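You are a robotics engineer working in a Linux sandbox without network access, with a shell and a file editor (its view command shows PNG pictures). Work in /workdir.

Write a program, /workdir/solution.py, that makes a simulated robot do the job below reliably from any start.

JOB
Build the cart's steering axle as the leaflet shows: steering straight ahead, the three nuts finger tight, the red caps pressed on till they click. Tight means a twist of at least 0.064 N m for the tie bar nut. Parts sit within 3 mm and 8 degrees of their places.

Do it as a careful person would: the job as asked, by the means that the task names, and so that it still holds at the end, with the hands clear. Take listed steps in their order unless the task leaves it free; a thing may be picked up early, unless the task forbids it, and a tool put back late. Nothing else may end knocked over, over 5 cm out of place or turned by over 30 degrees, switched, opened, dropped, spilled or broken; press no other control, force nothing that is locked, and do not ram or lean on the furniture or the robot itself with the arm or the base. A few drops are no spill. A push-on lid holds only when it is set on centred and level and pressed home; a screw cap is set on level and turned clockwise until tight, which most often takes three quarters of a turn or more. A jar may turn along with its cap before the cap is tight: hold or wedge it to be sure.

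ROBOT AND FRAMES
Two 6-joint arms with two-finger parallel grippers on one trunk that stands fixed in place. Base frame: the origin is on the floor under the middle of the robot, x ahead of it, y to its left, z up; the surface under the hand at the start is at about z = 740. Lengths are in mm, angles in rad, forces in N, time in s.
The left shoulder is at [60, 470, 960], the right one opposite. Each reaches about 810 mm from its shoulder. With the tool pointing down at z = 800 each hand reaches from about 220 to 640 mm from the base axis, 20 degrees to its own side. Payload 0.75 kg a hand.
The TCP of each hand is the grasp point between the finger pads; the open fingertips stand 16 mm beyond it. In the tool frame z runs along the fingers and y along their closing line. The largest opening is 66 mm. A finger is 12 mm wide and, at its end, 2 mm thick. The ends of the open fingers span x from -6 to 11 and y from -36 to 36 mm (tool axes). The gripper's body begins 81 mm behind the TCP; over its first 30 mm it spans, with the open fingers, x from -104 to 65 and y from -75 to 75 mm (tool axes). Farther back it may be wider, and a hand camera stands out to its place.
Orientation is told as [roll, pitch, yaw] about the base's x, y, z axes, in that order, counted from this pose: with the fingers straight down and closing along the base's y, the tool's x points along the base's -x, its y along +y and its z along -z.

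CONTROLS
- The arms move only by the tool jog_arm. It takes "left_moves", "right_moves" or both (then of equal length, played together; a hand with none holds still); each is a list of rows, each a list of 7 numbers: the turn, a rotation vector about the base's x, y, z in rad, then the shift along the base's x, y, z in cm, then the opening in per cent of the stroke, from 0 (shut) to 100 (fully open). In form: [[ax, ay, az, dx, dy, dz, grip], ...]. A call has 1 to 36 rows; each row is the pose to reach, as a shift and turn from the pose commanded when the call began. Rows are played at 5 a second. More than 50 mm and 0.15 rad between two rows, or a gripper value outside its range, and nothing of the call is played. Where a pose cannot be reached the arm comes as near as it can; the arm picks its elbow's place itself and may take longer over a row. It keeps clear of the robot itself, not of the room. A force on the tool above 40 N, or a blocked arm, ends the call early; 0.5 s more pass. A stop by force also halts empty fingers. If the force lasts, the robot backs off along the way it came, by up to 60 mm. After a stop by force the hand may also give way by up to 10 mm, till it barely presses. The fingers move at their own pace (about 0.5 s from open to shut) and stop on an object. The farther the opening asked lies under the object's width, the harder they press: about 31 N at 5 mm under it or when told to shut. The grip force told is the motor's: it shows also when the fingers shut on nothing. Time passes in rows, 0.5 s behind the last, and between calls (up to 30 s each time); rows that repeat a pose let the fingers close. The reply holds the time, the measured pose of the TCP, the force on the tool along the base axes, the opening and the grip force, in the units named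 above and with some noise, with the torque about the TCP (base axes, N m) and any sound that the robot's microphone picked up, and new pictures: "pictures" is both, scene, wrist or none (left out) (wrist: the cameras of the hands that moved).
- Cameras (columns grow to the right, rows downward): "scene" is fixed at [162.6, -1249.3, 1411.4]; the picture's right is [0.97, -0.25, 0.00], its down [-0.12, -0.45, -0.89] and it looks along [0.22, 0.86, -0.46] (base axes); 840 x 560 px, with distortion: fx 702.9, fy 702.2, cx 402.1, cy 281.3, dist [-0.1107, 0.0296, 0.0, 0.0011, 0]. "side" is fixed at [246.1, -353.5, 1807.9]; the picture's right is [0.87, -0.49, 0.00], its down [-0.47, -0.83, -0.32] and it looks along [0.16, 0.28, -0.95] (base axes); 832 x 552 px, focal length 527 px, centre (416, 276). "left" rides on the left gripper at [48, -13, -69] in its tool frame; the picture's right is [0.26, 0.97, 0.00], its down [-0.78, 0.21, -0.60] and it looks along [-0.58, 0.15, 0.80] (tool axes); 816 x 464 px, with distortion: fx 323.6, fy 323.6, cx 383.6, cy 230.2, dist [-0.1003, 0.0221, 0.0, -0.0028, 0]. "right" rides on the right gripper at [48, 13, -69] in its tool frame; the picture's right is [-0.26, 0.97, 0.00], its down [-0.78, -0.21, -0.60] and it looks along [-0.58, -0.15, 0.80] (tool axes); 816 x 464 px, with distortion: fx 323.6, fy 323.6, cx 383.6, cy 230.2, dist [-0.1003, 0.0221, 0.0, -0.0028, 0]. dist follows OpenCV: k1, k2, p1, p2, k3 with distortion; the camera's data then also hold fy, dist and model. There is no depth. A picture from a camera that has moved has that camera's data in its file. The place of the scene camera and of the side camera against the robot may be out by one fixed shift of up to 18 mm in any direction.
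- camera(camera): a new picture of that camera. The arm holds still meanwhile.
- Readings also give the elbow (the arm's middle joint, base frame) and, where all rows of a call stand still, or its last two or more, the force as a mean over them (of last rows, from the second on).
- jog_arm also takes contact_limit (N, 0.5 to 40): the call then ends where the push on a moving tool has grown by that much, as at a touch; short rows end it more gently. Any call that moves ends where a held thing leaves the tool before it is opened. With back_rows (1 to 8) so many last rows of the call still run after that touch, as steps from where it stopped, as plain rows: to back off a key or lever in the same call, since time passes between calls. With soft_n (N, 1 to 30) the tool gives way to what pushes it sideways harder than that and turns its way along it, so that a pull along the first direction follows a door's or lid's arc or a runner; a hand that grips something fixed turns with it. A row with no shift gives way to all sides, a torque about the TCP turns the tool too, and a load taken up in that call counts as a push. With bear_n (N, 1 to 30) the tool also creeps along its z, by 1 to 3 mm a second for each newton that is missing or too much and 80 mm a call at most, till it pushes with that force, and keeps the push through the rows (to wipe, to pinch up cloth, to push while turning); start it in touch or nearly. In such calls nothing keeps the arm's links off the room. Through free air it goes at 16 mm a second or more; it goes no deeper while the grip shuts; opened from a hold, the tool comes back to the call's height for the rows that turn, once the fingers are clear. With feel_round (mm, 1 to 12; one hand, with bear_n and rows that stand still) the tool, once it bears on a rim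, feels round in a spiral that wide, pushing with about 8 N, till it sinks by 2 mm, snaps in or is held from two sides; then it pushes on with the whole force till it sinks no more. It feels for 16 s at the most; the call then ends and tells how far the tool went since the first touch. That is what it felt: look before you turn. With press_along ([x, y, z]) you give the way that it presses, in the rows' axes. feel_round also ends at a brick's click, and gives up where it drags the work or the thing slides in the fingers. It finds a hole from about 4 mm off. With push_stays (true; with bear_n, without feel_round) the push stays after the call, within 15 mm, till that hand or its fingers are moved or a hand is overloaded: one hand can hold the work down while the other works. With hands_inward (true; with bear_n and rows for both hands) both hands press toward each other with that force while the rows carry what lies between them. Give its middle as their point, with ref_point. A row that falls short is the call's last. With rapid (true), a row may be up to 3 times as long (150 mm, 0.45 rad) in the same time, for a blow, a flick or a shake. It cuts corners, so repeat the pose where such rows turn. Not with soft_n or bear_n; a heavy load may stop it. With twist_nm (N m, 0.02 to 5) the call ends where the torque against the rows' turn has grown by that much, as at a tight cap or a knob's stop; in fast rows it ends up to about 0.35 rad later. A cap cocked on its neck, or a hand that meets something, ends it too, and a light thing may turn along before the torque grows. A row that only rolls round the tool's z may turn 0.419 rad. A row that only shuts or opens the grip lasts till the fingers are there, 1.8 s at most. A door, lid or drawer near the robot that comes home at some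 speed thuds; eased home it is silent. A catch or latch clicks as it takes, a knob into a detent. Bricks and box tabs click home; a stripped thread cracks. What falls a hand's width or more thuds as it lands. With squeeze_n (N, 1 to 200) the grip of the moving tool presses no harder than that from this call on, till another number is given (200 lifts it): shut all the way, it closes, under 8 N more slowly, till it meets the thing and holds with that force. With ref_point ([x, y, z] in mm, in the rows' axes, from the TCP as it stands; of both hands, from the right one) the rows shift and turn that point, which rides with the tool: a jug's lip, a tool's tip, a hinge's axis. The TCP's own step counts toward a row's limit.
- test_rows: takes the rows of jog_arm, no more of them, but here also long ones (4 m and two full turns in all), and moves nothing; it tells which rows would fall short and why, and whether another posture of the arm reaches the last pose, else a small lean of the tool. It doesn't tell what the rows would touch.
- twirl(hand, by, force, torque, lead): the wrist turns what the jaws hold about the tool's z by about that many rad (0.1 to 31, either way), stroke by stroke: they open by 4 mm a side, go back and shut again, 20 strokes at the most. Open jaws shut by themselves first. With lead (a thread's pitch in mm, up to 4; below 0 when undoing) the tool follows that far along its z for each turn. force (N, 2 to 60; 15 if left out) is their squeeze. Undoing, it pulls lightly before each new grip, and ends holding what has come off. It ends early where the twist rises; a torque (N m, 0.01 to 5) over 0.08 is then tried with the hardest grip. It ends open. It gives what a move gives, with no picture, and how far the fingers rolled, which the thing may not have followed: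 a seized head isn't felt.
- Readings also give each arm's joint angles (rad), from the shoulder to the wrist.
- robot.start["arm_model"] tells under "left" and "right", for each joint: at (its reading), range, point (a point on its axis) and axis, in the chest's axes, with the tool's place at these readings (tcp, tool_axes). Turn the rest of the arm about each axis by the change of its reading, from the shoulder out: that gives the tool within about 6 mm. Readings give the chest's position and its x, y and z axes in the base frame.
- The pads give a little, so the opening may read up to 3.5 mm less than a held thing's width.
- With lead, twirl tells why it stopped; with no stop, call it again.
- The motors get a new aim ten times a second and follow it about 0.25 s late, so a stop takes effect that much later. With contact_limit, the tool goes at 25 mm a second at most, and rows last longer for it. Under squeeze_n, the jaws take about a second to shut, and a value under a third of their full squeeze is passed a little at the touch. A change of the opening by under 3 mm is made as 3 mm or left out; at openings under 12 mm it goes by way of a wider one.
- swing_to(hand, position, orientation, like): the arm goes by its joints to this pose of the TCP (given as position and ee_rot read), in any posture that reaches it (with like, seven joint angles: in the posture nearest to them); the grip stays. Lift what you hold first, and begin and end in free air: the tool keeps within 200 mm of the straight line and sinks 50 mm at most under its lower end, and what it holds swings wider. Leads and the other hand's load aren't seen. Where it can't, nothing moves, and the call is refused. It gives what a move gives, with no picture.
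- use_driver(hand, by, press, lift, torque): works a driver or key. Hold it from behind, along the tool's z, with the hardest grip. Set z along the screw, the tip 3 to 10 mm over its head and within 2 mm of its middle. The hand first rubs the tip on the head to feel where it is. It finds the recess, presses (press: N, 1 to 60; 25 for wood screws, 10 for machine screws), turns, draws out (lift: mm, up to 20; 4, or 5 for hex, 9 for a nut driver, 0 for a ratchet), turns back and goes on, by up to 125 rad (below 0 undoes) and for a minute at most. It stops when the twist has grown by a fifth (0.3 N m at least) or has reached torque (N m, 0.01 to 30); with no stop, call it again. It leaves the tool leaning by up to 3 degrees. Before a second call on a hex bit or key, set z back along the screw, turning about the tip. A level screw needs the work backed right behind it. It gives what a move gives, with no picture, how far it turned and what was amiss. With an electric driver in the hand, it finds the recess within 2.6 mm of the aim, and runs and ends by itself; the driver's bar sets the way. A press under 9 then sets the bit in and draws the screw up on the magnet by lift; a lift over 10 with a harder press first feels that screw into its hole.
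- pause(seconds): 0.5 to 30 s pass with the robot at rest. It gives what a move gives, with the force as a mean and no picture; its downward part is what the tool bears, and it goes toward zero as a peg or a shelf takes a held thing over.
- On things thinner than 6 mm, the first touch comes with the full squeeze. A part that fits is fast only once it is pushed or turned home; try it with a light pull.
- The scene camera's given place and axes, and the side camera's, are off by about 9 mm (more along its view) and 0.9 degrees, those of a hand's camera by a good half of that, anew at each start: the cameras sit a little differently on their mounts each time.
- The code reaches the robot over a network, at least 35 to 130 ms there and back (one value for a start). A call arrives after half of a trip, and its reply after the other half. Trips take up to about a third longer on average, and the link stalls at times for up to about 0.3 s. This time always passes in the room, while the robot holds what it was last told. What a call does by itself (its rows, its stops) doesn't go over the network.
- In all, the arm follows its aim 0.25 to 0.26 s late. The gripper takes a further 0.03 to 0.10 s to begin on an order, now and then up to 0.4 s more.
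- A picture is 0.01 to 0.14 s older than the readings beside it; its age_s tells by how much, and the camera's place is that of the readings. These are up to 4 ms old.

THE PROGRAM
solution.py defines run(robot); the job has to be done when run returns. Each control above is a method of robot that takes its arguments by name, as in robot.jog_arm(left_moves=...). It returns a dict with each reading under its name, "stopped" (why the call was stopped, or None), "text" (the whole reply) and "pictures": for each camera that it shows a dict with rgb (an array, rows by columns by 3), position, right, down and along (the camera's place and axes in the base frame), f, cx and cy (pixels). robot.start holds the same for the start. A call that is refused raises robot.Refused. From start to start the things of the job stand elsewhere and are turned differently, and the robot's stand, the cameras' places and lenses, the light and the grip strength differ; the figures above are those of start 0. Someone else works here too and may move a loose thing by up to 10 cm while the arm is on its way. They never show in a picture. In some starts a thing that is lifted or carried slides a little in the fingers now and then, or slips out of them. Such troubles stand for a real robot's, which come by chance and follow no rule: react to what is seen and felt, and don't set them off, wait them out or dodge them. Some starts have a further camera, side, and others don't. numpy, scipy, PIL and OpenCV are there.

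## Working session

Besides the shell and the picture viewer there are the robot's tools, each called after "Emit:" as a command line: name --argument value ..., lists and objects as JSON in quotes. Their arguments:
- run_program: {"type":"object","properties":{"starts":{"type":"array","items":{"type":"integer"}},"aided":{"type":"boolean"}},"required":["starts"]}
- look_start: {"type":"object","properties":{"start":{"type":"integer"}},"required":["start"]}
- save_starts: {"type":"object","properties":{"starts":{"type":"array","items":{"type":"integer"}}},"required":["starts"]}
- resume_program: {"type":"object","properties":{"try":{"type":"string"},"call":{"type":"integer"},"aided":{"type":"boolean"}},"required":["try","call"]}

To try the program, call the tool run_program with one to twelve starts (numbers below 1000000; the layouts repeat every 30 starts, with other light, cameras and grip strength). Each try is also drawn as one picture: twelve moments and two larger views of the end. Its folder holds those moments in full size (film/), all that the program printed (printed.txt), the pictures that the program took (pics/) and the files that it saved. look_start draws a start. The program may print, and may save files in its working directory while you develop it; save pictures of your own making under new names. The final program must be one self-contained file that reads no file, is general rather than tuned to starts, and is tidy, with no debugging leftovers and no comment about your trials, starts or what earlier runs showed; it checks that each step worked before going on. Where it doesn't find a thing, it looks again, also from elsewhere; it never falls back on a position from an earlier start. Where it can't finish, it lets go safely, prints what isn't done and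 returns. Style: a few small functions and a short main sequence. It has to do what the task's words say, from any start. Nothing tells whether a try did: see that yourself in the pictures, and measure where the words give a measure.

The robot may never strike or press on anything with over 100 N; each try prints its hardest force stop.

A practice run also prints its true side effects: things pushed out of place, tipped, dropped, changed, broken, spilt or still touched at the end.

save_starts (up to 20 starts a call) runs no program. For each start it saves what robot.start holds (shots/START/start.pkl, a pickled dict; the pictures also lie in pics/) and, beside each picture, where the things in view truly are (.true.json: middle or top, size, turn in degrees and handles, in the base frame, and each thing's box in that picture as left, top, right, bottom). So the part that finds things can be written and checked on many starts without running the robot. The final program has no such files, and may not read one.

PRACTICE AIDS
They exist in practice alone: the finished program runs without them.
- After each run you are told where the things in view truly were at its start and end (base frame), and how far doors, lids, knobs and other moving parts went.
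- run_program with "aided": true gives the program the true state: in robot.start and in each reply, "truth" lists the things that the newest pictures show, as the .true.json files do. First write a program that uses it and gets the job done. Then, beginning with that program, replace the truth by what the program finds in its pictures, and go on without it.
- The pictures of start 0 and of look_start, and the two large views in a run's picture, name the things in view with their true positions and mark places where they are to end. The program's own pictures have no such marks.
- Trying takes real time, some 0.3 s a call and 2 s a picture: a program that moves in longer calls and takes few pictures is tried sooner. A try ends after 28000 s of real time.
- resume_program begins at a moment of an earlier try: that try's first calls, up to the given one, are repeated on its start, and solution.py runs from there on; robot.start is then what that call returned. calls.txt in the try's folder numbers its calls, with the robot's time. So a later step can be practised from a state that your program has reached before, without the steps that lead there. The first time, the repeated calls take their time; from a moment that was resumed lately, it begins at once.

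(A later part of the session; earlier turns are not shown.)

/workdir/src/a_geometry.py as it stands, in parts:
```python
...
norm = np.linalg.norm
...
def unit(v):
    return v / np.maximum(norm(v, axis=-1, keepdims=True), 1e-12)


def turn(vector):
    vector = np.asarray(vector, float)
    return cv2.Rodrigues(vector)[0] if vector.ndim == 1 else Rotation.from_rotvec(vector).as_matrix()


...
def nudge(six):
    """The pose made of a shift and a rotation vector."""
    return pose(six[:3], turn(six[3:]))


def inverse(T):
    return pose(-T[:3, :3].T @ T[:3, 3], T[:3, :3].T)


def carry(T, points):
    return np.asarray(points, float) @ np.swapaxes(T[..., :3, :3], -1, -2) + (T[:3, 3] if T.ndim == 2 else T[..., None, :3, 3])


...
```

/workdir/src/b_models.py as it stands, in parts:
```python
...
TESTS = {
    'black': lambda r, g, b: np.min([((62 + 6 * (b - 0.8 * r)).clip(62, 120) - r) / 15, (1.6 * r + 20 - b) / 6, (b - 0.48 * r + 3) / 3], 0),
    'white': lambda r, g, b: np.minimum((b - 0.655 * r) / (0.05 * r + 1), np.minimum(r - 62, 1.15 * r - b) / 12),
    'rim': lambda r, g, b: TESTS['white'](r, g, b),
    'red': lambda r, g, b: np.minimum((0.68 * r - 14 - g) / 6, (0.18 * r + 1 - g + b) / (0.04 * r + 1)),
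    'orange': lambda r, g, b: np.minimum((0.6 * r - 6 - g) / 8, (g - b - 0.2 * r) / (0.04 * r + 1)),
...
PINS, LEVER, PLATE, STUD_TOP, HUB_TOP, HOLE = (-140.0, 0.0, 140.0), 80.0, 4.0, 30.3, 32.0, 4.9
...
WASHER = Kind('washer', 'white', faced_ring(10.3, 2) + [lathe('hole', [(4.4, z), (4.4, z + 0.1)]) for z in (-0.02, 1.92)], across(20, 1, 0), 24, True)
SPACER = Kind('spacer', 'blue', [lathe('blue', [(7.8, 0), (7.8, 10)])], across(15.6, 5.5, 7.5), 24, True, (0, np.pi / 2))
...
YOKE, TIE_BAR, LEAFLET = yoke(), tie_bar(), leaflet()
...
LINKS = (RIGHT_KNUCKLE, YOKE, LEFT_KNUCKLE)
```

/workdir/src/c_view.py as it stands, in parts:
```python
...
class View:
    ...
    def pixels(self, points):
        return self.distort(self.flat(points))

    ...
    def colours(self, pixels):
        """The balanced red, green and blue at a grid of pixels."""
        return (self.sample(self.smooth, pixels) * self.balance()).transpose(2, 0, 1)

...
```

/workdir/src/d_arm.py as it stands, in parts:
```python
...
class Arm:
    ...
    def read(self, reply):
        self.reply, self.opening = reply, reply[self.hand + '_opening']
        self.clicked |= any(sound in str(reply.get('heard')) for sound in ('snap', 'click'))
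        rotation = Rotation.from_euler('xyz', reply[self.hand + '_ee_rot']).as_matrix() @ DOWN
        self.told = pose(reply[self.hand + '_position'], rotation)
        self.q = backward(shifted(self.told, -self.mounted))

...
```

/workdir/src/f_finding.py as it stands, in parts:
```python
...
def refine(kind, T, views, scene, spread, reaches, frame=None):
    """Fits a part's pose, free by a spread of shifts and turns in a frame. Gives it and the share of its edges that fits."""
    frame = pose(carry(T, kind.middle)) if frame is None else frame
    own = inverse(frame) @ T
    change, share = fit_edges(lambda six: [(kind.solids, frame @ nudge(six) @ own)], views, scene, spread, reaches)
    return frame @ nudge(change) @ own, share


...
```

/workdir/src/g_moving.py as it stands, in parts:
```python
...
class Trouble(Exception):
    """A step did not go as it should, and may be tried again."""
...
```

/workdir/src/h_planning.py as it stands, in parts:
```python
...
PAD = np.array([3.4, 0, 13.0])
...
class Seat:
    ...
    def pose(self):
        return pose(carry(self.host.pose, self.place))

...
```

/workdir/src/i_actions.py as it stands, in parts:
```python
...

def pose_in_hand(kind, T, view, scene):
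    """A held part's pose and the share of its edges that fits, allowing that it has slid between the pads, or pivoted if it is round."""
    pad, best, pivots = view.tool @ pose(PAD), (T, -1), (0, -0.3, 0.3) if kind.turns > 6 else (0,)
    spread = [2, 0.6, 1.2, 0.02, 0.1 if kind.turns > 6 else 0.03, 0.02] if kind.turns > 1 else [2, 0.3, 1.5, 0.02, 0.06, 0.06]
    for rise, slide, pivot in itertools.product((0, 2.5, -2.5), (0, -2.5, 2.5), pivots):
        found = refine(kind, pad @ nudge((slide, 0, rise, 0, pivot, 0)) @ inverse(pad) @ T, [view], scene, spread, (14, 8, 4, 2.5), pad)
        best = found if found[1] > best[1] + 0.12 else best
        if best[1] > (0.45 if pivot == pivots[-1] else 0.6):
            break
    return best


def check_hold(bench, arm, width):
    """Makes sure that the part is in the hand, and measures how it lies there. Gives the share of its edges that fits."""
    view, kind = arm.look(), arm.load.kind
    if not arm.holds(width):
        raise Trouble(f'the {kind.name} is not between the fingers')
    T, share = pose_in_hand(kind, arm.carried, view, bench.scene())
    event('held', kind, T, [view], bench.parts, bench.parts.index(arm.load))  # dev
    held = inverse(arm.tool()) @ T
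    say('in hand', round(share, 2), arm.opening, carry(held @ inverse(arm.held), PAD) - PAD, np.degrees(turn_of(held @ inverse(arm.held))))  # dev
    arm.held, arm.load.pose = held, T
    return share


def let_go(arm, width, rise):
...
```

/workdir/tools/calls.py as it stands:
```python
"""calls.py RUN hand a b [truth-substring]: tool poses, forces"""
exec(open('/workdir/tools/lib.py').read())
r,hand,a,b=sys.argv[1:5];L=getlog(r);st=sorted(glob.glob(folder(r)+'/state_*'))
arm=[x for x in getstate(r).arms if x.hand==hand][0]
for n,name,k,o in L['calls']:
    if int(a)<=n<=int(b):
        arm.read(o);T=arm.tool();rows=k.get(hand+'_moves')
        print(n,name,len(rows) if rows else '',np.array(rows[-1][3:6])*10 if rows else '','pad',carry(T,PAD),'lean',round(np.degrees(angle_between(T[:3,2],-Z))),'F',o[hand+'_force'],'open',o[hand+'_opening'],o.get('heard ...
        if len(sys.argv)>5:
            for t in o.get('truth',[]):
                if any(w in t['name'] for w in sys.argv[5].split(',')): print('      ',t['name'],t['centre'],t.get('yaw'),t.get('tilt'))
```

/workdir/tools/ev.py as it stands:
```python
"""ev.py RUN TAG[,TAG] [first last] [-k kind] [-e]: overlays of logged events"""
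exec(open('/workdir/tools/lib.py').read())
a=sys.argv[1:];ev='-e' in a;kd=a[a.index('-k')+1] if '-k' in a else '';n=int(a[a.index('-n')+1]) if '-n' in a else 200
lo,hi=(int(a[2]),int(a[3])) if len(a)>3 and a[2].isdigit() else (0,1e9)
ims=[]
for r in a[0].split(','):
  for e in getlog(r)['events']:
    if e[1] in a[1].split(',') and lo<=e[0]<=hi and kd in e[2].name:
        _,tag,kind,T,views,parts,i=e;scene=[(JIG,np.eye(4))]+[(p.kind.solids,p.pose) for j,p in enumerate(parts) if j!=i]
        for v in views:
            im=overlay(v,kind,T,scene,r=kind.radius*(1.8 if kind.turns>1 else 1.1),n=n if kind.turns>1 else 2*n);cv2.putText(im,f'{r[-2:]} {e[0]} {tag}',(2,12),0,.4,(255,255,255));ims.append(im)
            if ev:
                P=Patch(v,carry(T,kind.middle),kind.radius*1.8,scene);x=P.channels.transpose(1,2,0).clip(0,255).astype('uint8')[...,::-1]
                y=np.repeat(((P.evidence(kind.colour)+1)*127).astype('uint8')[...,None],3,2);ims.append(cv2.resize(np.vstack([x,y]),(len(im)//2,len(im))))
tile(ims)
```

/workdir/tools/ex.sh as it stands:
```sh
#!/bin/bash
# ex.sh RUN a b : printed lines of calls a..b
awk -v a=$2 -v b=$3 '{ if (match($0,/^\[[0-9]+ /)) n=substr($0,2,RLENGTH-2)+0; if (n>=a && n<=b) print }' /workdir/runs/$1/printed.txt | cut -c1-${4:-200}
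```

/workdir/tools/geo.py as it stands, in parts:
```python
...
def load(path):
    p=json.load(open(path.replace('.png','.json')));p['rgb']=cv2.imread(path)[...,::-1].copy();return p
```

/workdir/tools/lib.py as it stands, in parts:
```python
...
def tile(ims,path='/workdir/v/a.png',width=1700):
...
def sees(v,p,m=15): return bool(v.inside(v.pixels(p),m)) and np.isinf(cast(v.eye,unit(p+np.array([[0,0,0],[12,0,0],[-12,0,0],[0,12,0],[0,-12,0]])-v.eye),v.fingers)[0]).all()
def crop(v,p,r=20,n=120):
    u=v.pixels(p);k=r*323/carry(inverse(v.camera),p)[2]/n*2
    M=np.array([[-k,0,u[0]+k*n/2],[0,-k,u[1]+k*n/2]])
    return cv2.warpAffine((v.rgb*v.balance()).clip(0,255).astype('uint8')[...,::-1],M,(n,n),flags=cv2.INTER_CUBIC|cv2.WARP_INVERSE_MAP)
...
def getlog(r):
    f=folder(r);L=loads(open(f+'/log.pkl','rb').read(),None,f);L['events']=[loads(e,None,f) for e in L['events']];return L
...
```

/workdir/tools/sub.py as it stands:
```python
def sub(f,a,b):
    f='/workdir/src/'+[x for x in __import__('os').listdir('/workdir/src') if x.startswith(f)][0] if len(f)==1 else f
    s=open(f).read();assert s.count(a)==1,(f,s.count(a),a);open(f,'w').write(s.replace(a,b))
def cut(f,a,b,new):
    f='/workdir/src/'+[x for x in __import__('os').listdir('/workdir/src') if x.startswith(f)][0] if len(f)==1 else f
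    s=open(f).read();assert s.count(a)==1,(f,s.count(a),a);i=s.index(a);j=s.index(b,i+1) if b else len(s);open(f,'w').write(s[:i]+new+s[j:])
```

View /workdir/v/a.png

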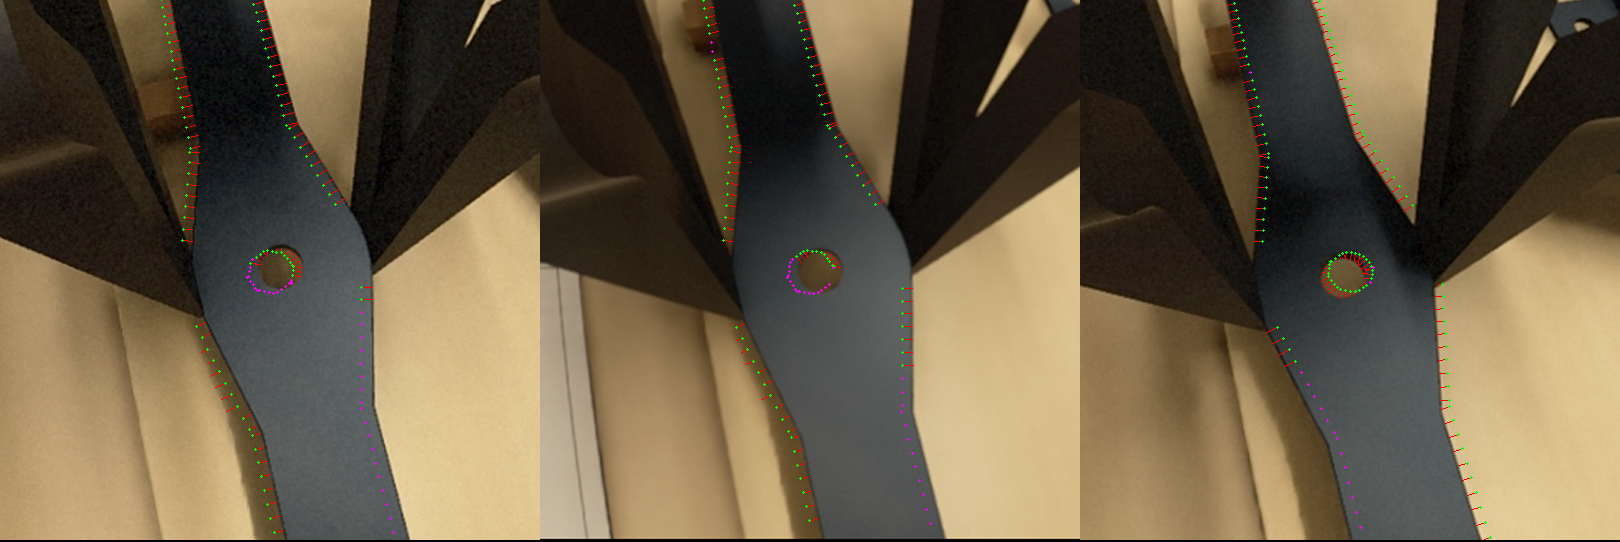

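```bash
cd /workdir; python3 - <<'E'
exec(open('/workdir/tools/sub.py').read())
cut('i','def pose_in_hand(','def check_hold','''def pose_in_hand(kind, T, view, scene):
    """A held part's pose and the share of its edges that fits, allowing that it has slid or pivoted between the pads."""
    pad, best = view.tool @ pose(PAD), (T, -1)
    slides = [(x, 0, z) for z in (0, 2.5, -2.5) for x in (0, -2.5, 2.5)]
    if kind.turns > 1:
        spread = [2, 0.6, 1.2, 0.02, 0.1 if kind.turns > 6 else 0.03, 0.02]
        starts = [[(*slide, 0, pivot, 0) for pivot in ((0, -0.3, 0.3) if kind.turns > 6 else (0,))] for slide in slides]
    else:
        spread = [1.5, 1.2, 0.5, 0.02, 0.06, 0.06]
        starts = [[(0, 0, 0, 0, 0, 0)], *[[(0, 0, 0, 0, pivot, spin) for pivot in (-size, size) for spin in (0, -0.2, 0.2)] for size in (0.2, 0.4, 0.6)]]
    for group in starts:
        for start in group:
            found = refine(kind, pad @ nudge(start) @ inverse(pad) @ T, [view], scene, spread, (14, 8, 4, 2.5), pad)
            best = found if found[1] > best[1] + 0.12 else best
            if best[1] > 0.6:
                return best
        if best[1] > (0.45 if kind.turns > 1 else 0.3):
            break
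    return best


''')
E
R=$(ls runs | grep "02[67]_" | grep -v "start3$\|start20\|start21"); (timeout 550 python3 tools/held.py tie $R > /tmp/h1.txt &) ; timeout 560 python3 tools/held.py knuckle $R; cat /tmp/h1.txt
```

```text
6_start1 168 1 0.66 prior [ 3.5  1.  -0.1] old [ 2.8  1.2 -2.6] new [ 2.1  1.1 -0.7] tilt [-0.  2.  1.]
6_start1 170 2 0.8 prior [ 3.4 -0.1  0.4] old [ 2.8  0.  -2.3] new [ 2.1 -0.1  0. ] tilt [ 0. -1. -1.]
6_start26 154 1 0.64 prior [-1.4  0.5  0.4] old [0.4 0.2 4.4] new [0.2 1.6 0.4] tilt [0. 1. 1.]
6_start26 156 2 0.53 prior [1.7 0.9 6.1] old [ 1.9 -0.9  9.5] new [ 3.1 -0.5  5.1] tilt [-2. -0.  1.]
6_start26 178 1 0.3 prior [ 3.9 -3.2  3.7] old [ 3.3 -2.8  5.5] new [ 3.8 -2.3  4.4] tilt [3. 2. 2.]
6_start5 160 1 0.65 prior [-2.2  5.8  0.5] old [0.4 1.7 0.2] new [0.4 1.6 0.3] tilt [-1. -0. -0.]
6_start5 162 2 0.71 prior [3.5 3.  1.2] old [ 1.5 -0.7  0.9] new [ 1.9 -0.6  0.2] tilt [1. 1. 2.]
6_start9 208 1 0.5 prior [-2.7 -4.7  0.9] old [-2.  -4.2  1.6] new [-6.7 -8.4  0.4] tilt [-3. -2. 31.]
6_start9 210 2 0.55 prior [ 5.2 -4.4  1.5] old [ 4.1 -2.6  1.7] new [ 7. -7.  1.] tilt [-4. -4. 32.]
7_start11 186 2 0.69 prior [ 1.6 -0.4  3.3] old [ 1.3 -0.5 -0.2] new [ 0.9 -0.8  0.8] tilt [-0.  2.  2.]
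7_start15 168 1 0.23 prior [-11.4 -14.3  13.8] old [-11.5 -14.7  13.4] new [-9.5 -5.1 12.3] tilt [20. 18. 11.]
7_start15 171 2 0.26 prior [18.5 14.6  4. ] old [19.1 15.9  2.9] new [11.7  6.2  7.1] tilt [-36. -36. -24.]
7_start15 204 1 0.33 prior [ 3.6 -0.7 10.6] old [ 3.2 -1.2 10.7] new [-0.1 -2.7  9.5] tilt [-6. -6. -1.]
7_start15 206 2 0.49 prior [ 3.6  3.5 11.8] old [ 1.9  1.2 14.6] new [ 0.8 -2.1 10.8] tilt [-5. -7.  1.]
7_start15 210 3 0.4 prior [ 8.5 10.8  1.6] old [7.  8.3 4.7] new [4.6 4.5 0.3] tilt [-10. -11.  -1.]
7_start16 156 2 0.44 prior [2.7 2.  1. ] old [ 1.2 -0.5  0.9] new [ 3.4 -0.4  1.1] tilt [1. 1. 1.]
7_start23 157 2 0.51 prior [4.4 0.7 0.3] old [ 3.3 -1.  -0.3] new [ 2.4 -0.8  0.1] tilt [-0.  0. -0.]
7_start9 211 1 0.5 prior [ -5.6 -11.6   1.6] old [ -6.4 -12.1   2. ] new [-5.2 -8.7 -2.1] tilt [-2. -1. 24.]
7_start9 213 2 0.3 prior [ 9.  -7.9  0.3] old [ 7.4 -6.1  1.6] new [ 4.4 -4.8 -3.1] tilt [ 0.  0. 22.]
81 mean [3.36 3.34 2.93 1.45 1.78 2.45] p90 [6.43 7.05 6.48 2.97 2.2  2.09]
6_start5 410 1 0.82 prior [-2.2 -1.4  0.4] old [-1.3 -1.  -3.3] new [-0.2 -0.4  0.9] tilt [0. 2. 0.]
6_start5 412 2 0.9 prior [-2.5 -2.2  0.1] old [-1.3 -1.4 -3.3] new [-0.5 -0.5  1. ] tilt [-0. -2.  0.]
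7_start11 455 1 0.68 prior [ 2.   0.5 -0.1] old [1.1 4.9 2.4] new [-0.2  0.8  0.8] tilt [-0. -0. -1.]
7_start11 457 2 0.67 prior [ 2.6 -0.2 -0.5] old [0.5 4.1 5.4] new [0.7 0.5 0.5] tilt [1. 2. 1.]
7_start11 464 3 0.64 prior [2.9 0.1 0.2] old [0.5 4.1 6.2] new [0.7 0.9 1.2] tilt [ 1.  0. -0.]
7_start23 471 1 0.74 prior [ 1.9 -0.3  0.9] old [0.9 0.8 4.5] new [0.  0.5 1.3] tilt [0. 1. 0.]
7_start23 473 2 0.73 prior [ 2.5 -1.   2.1] old [0.9 0.8 5.9] new [ 0.4 -0.   2.4] tilt [ 0. -0. -1.]
43 mean [1.57 2.21 1.39 0.34 0.6  0.51] p90 [2.69 4.51 1.97 0.53 1.34 0.9 ]
```

```bash
cd /workdir; python3 tools/ev.py 026_start9,027_start9 held 207 211 -k knuckle -n 200; cp v/a.png v/b.png; python3 tools/ev.py 027_start15 held,examine 197 211 -k knuckle -n 200; python3 -c "
exec(open('/workdir/tools/lib.py').read());tile([cv2.imread('v/b.png'),cv2.imread('v/a.png')])"; tools/ex.sh 026_start9 203 222 140 | grep -v track;  python3 tools/calls.py 027_start15 right 201 206 "right steering" | grep knuckle
```

```text
[203 531s] examine left knuckle 0.75 [129.27 305.17  16.41] moved [0.81 0.92 0.08] tilt 0
[203 531s] plan left 1.7 True [  0.  140.   32.7] tilt 0
[206 536s] at grasp [-0.35  0.79  0.96 -0.   -0.    0.12]
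[207 538s] gripped [ 0.17 -0.25  1.49  0.27 -0.14  0.06] 21.8 of 21.6
[208 539s] in hand 0.24 21.8 [ 1.25  0.09 -1.1 ] [0.53 1.28 0.76]
[210 544s] in hand 0.21 21.4 [-0.42  0.09  0.53] [ 0.04  1.   -1.77]
[213 548s] lined up [0. 0.] [-0.19  0.51 43.65  0.26  0.32  0.1 ]
[214 549s] threading [ 0.59 -1.2  36.27 -0.41 -0.47 -0.36] rise 42 [1.5, -0.9, -0.8]
[215 550s] down 0 [ 1.21 -1.28 31.96 -0.52 -0.39 -0.21] [-3.9, 3.8, 8.9]
[216 551s] down 0 [ 1.59 -1.73 30.07 -0.57 -0.54 -0.17] [-5.6, 6.3, 12.7]
[217 552s] down 1 [ 1.86 -1.81 29.69 -0.52 -0.64 -0.11] [-5.3, 5.7, 13.4]
[218 554s] down 2 [ 1.38 -1.77 18.4  -1.12 -1.12 -0.13] [-0.4, -1.6, -0.3]
[219 555s] down 2 [ 1.33 -1.7   8.   -1.13 -0.98 -0.12] [0.1, 0.6, -0.3]
[220 556s] down 2 [ 1.44 -1.76 -0.99 -1.44 -1.26 -0.17] [1.4, -1.9, 0.3]
       right steering knuckle [368.0, -318.0, 764.0] -118.0 13
       right steering knuckle [368.0, -318.0, 764.0] -118.0 13
       right steering knuckle [370.0, -321.0, 764.0] -119.0 13
       right steering knuckle [370.0, -322.0, 801.0] -120.0 15
       right steering knuckle [464.0, -270.0, 850.0] -93.0 10
       right steering knuckle [467.0, -269.0, 843.0] -94.0 8
```

View /workdir/v/a.png

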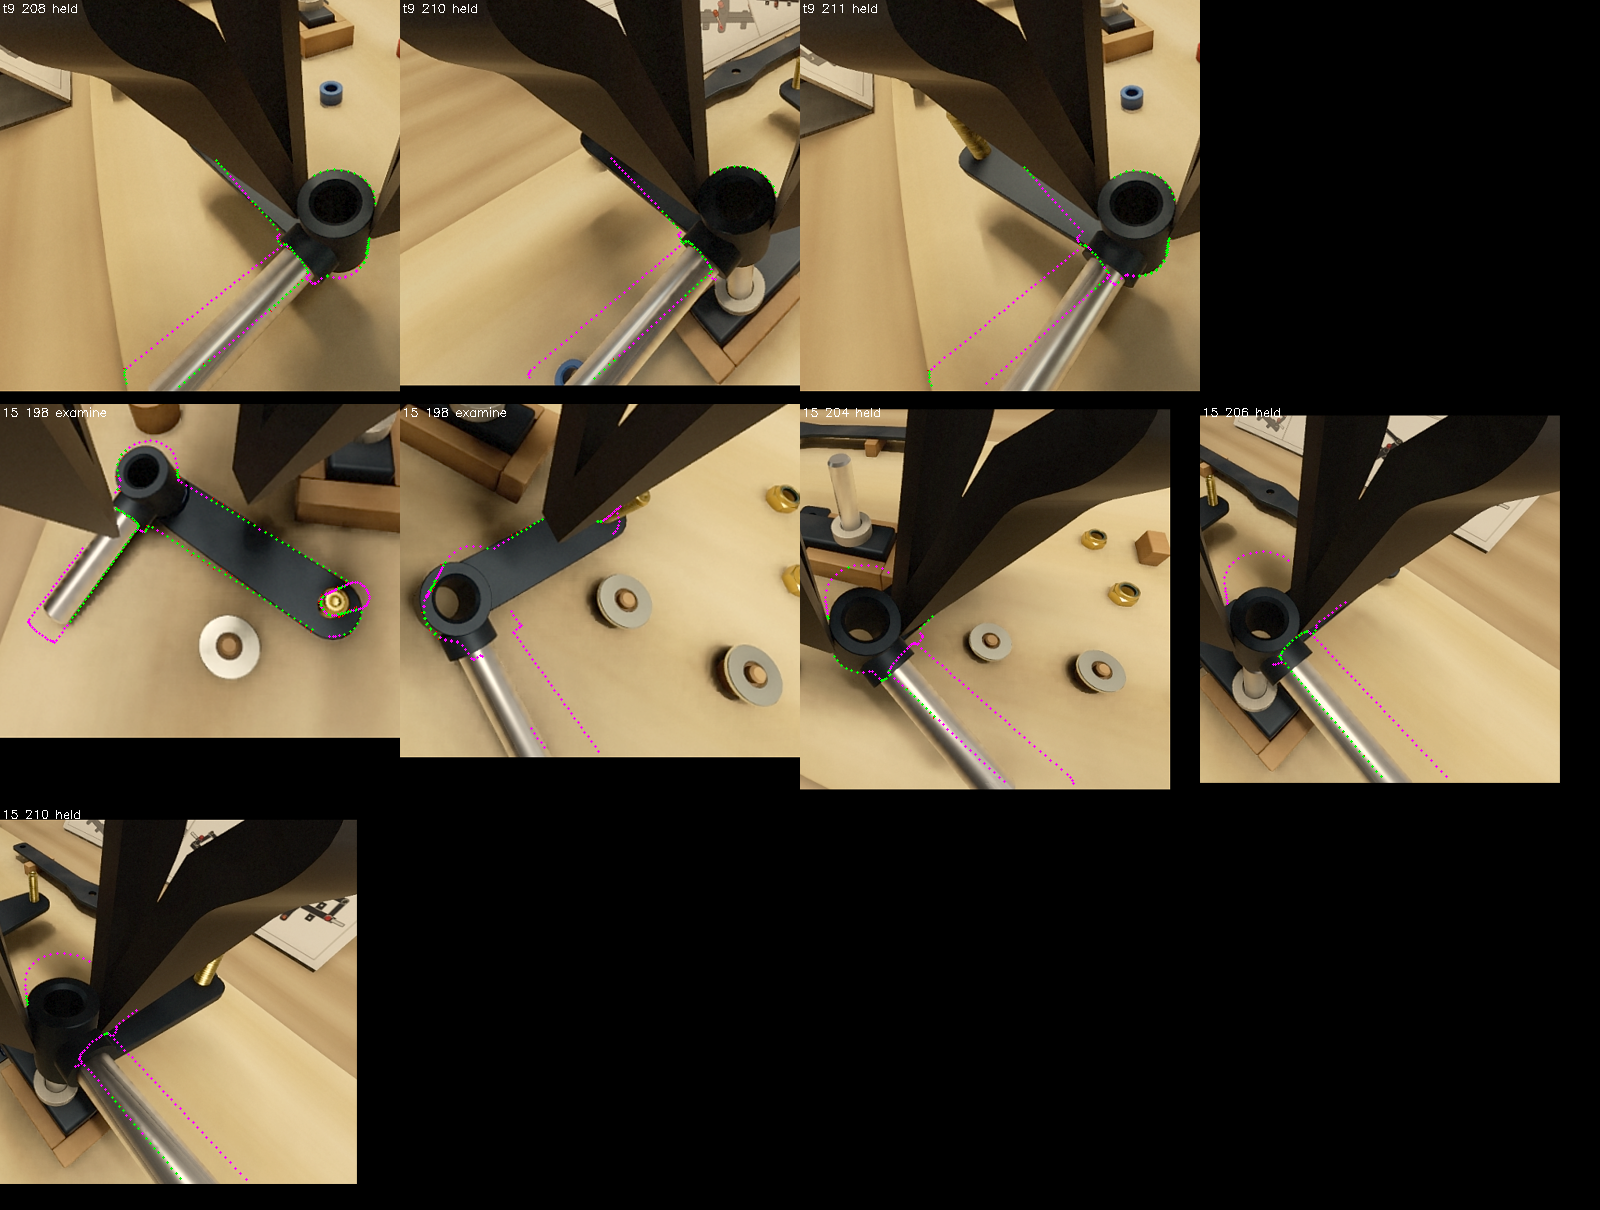

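```bash
cd /workdir; python3 - <<'E'
exec(open('/workdir/tools/sub.py').read())
cut('i','def pose_in_hand(','def check_hold','''def pose_in_hand(kind, T, view, scene):
    """A held part's pose and the share of its edges that fits. A round part may have slid or pivoted, and a link spun in its hub."""
    pad, best = view.tool @ pose(PAD), (T, -1)
    if kind.turns > 1:
        spread, pivots = [2, 0.6, 1.2, 0.02, 0.1 if kind.turns > 6 else 0.03, 0.02], (0, -0.3, 0.3) if kind.turns > 6 else (0,)
        starts = [[pad @ nudge((x, 0, z, 0, pivot, 0)) @ inverse(pad) @ T for pivot in pivots] for z in (0, 2.5, -2.5) for x in (0, -2.5, 2.5)]
    else:
        spread = [1.5, 1.2, 0.5, 0.02, 0.06, 0.06]
        starts = [[T @ pose(rotation=turn(Z * spin))] for spin in ((0, -0.15, 0.15, -0.3, 0.3) if kind in LINKS else (0,))]
    for group in starts:
        for start in group:
            found = refine(kind, start, [view], scene, spread, (14, 8, 4, 2.5), pad)
            best = found if found[1] > best[1] + 0.12 else best
            if best[1] > 0.6:
                return best
        if best[1] > 0.45:
            break
    return best


''')
sub('i','''    arm.held, arm.load.pose = held, T
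    return share''','''    arm.held, arm.load.pose = held, T
    if share < 0.2 and kind.turns == 1:
        raise Trouble(f'the {kind.name} has turned between the fingers')
    return share''')
E
R=$(ls runs | grep "02[67]_" | grep -v "start3$\|start20\|start21"); (timeout 550 python3 tools/held.py yoke $R > /tmp/h1.txt &) ; timeout 560 python3 tools/held.py knuckle $R | grep -v " 2 0"; cat /tmp/h1.txt
```

```text
6_start1 168 1 0.66 prior [ 3.5  1.  -0.1] old [ 2.8  1.2 -2.6] new [ 2.1  1.1 -0.7] tilt [-0.  2.  1.]
6_start26 154 1 0.64 prior [-1.4  0.5  0.4] old [0.4 0.2 4.4] new [0.2 1.6 0.4] tilt [0. 1. 1.]
6_start26 178 1 0.52 prior [ 3.9 -3.2  3.7] old [ 3.3 -2.8  5.5] new [1.4 1.  0.5] tilt [3. 2. 1.]
6_start5 160 1 0.65 prior [-2.2  5.8  0.5] old [0.4 1.7 0.2] new [0.4 1.6 0.3] tilt [-1. -0. -0.]
6_start9 208 1 0.21 prior [-2.7 -4.7  0.9] old [-2.  -4.2  1.6] new [-2.1 -4.6  0.6] tilt [-3. -2. -2.]
7_start15 168 1 0.22 prior [-11.4 -14.3  13.8] old [-11.5 -14.7  13.4] new [-10.1  -6.6  10.8] tilt [20. 18. 20.]
7_start15 204 1 0.16 prior [ 3.6 -0.7 10.6] old [ 3.2 -1.2 10.7] new [ 3.2 -1.3 10.1] tilt [-6. -6. -6.]
7_start15 210 3 0.27 prior [ 8.5 10.8  1.6] old [7.  8.3 4.7] new [3.1 2.3 0.9] tilt [-10. -11. -11.]
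7_start9 211 1 0.64 prior [ -5.6 -11.6   1.6] old [ -6.4 -12.1   2. ] new [ 1.1 -1.4  0.9] tilt [-2. -1.  1.]
81 mean [3.36 3.34 2.5  1.45 1.78 1.62] p90 [6.43 7.05 3.09 2.97 2.2  2.06]
6_start7 134 2 0.68 prior [ 2.2 -3.2  0.1] old [ 2.  -1.1  0.5] new [ 1.6 -1.   0.6] tilt [ 0. -1. -1.]
7_start18 132 1 0.87 prior [ 1.5 -1.6  2.3] old [ 1.4 -1.9  2.9] new [ 0.9 -1.8  2.9] tilt [1. 1. 1.]
7_start23 122 1 0.93 prior [3.  0.1 0. ] old [ 3.6 -1.3  0.4] new [ 0.9 -1.1 -0.2] tilt [0. 2. 1.]
7_start23 124 2 0.91 prior [2.7 0.8 1.8] old [ 3.3 -1.   1.9] new [ 0.4 -0.8  1.3] tilt [-0. -1. -1.]
7_start23 131 3 0.92 prior [2.7 0.3 1.6] old [ 3.3 -1.8  1. ] new [ 0.4 -1.2  1.2] tilt [-2. -3. -2.]
44 mean [1.98 1.76 1.46 0.64 0.73 0.61] p90 [3.25 3.31 1.98 1.51 1.46 1.23]
```

```bash
cd /workdir; cat > /tmp/bs.py <<'E'
exec(open('/workdir/tools/lib.py').read())
def test(view,place):
    side = unit(np.cross(place - view.eye, Z));near=np.cross(side,Z)*np.sign(np.cross(side,Z)@(view.eye-place))
    stud=place+np.array([[Z*z+side*a for a in(-2.5,-1,1,2.5)] for z in(3,5,7,9)])
    foot=place+np.array([[r*(side*np.cos(a)+near*np.sin(a))+Z*z for a in np.linspace(0,np.pi,7)] for r,z in((6.5,0),(7.5,0),(6.5,-3))])
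    c=view.colours(view.pixels(foot))
    return (TESTS['brass'](*view.colours(view.pixels(stud)))>0).mean(),(TESTS['blue'](*c)>0).mean(),(TESTS['black'](*c)>0).mean()
ims=[];A=[];B=[]
for r in sys.argv[1:]:
    L=getlog(r);seen=set()
    for e in L['events']:
        if e[1]!='track' or e[2] not in LINKS: continue
        n,tag,kind,T,views,parts,i=e;v=views[0]
        tied=any(p.kind is TIE_BAR and p.seat for p in parts);sp=sum(p.kind is SPACER and bool(p.seat) for p in parts)
        if sp<3 or any(p.kind is WASHER and p.seat and p.seat.host is parts[i] for p in parts): continue
        place=carry(T,(LEVER,0,18))
        if v.opening<30 or not sees(v,place+5*Z) or norm(v.eye-place)>230 or (kind.name,tied) in seen: continue
        seen.add((kind.name,tied));t=test(v,place);(A if tied else B).append(t)
        if tied and (t[0]<.5 or t[1]>.1 or t[2]<.6) or not tied and t[1]<.3:
            im=crop(v,place,20,140);cv2.putText(im,f'{r[-4:]} {n} {"T" if tied else "-"}',(2,10),0,.35,(255,255,255));cv2.putText(im,str(np.round(t,2)),(2,134),0,.35,(0,255,255));ims.append(im)
for Q in(A,B): print(len(Q),np.percentile(Q,[0,10,50,90,100],axis=0).T)
tile(ims)
E
R=$(ls runs | grep "02[67]_" | grep -v "start3$\|start20\|start21"); timeout 560 python3 /tmp/bs.py $R
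```

```text
17 [[0.   0.   0.5  0.96 1.  ]
 [0.   0.   0.   0.   0.  ]
 [0.9  1.   1.   1.   1.  ]]
51 [[0.   0.88 1.   1.   1.  ]
 [0.   0.67 0.9  1.   1.  ]
 [0.   0.1  0.48 1.   1.  ]]
```

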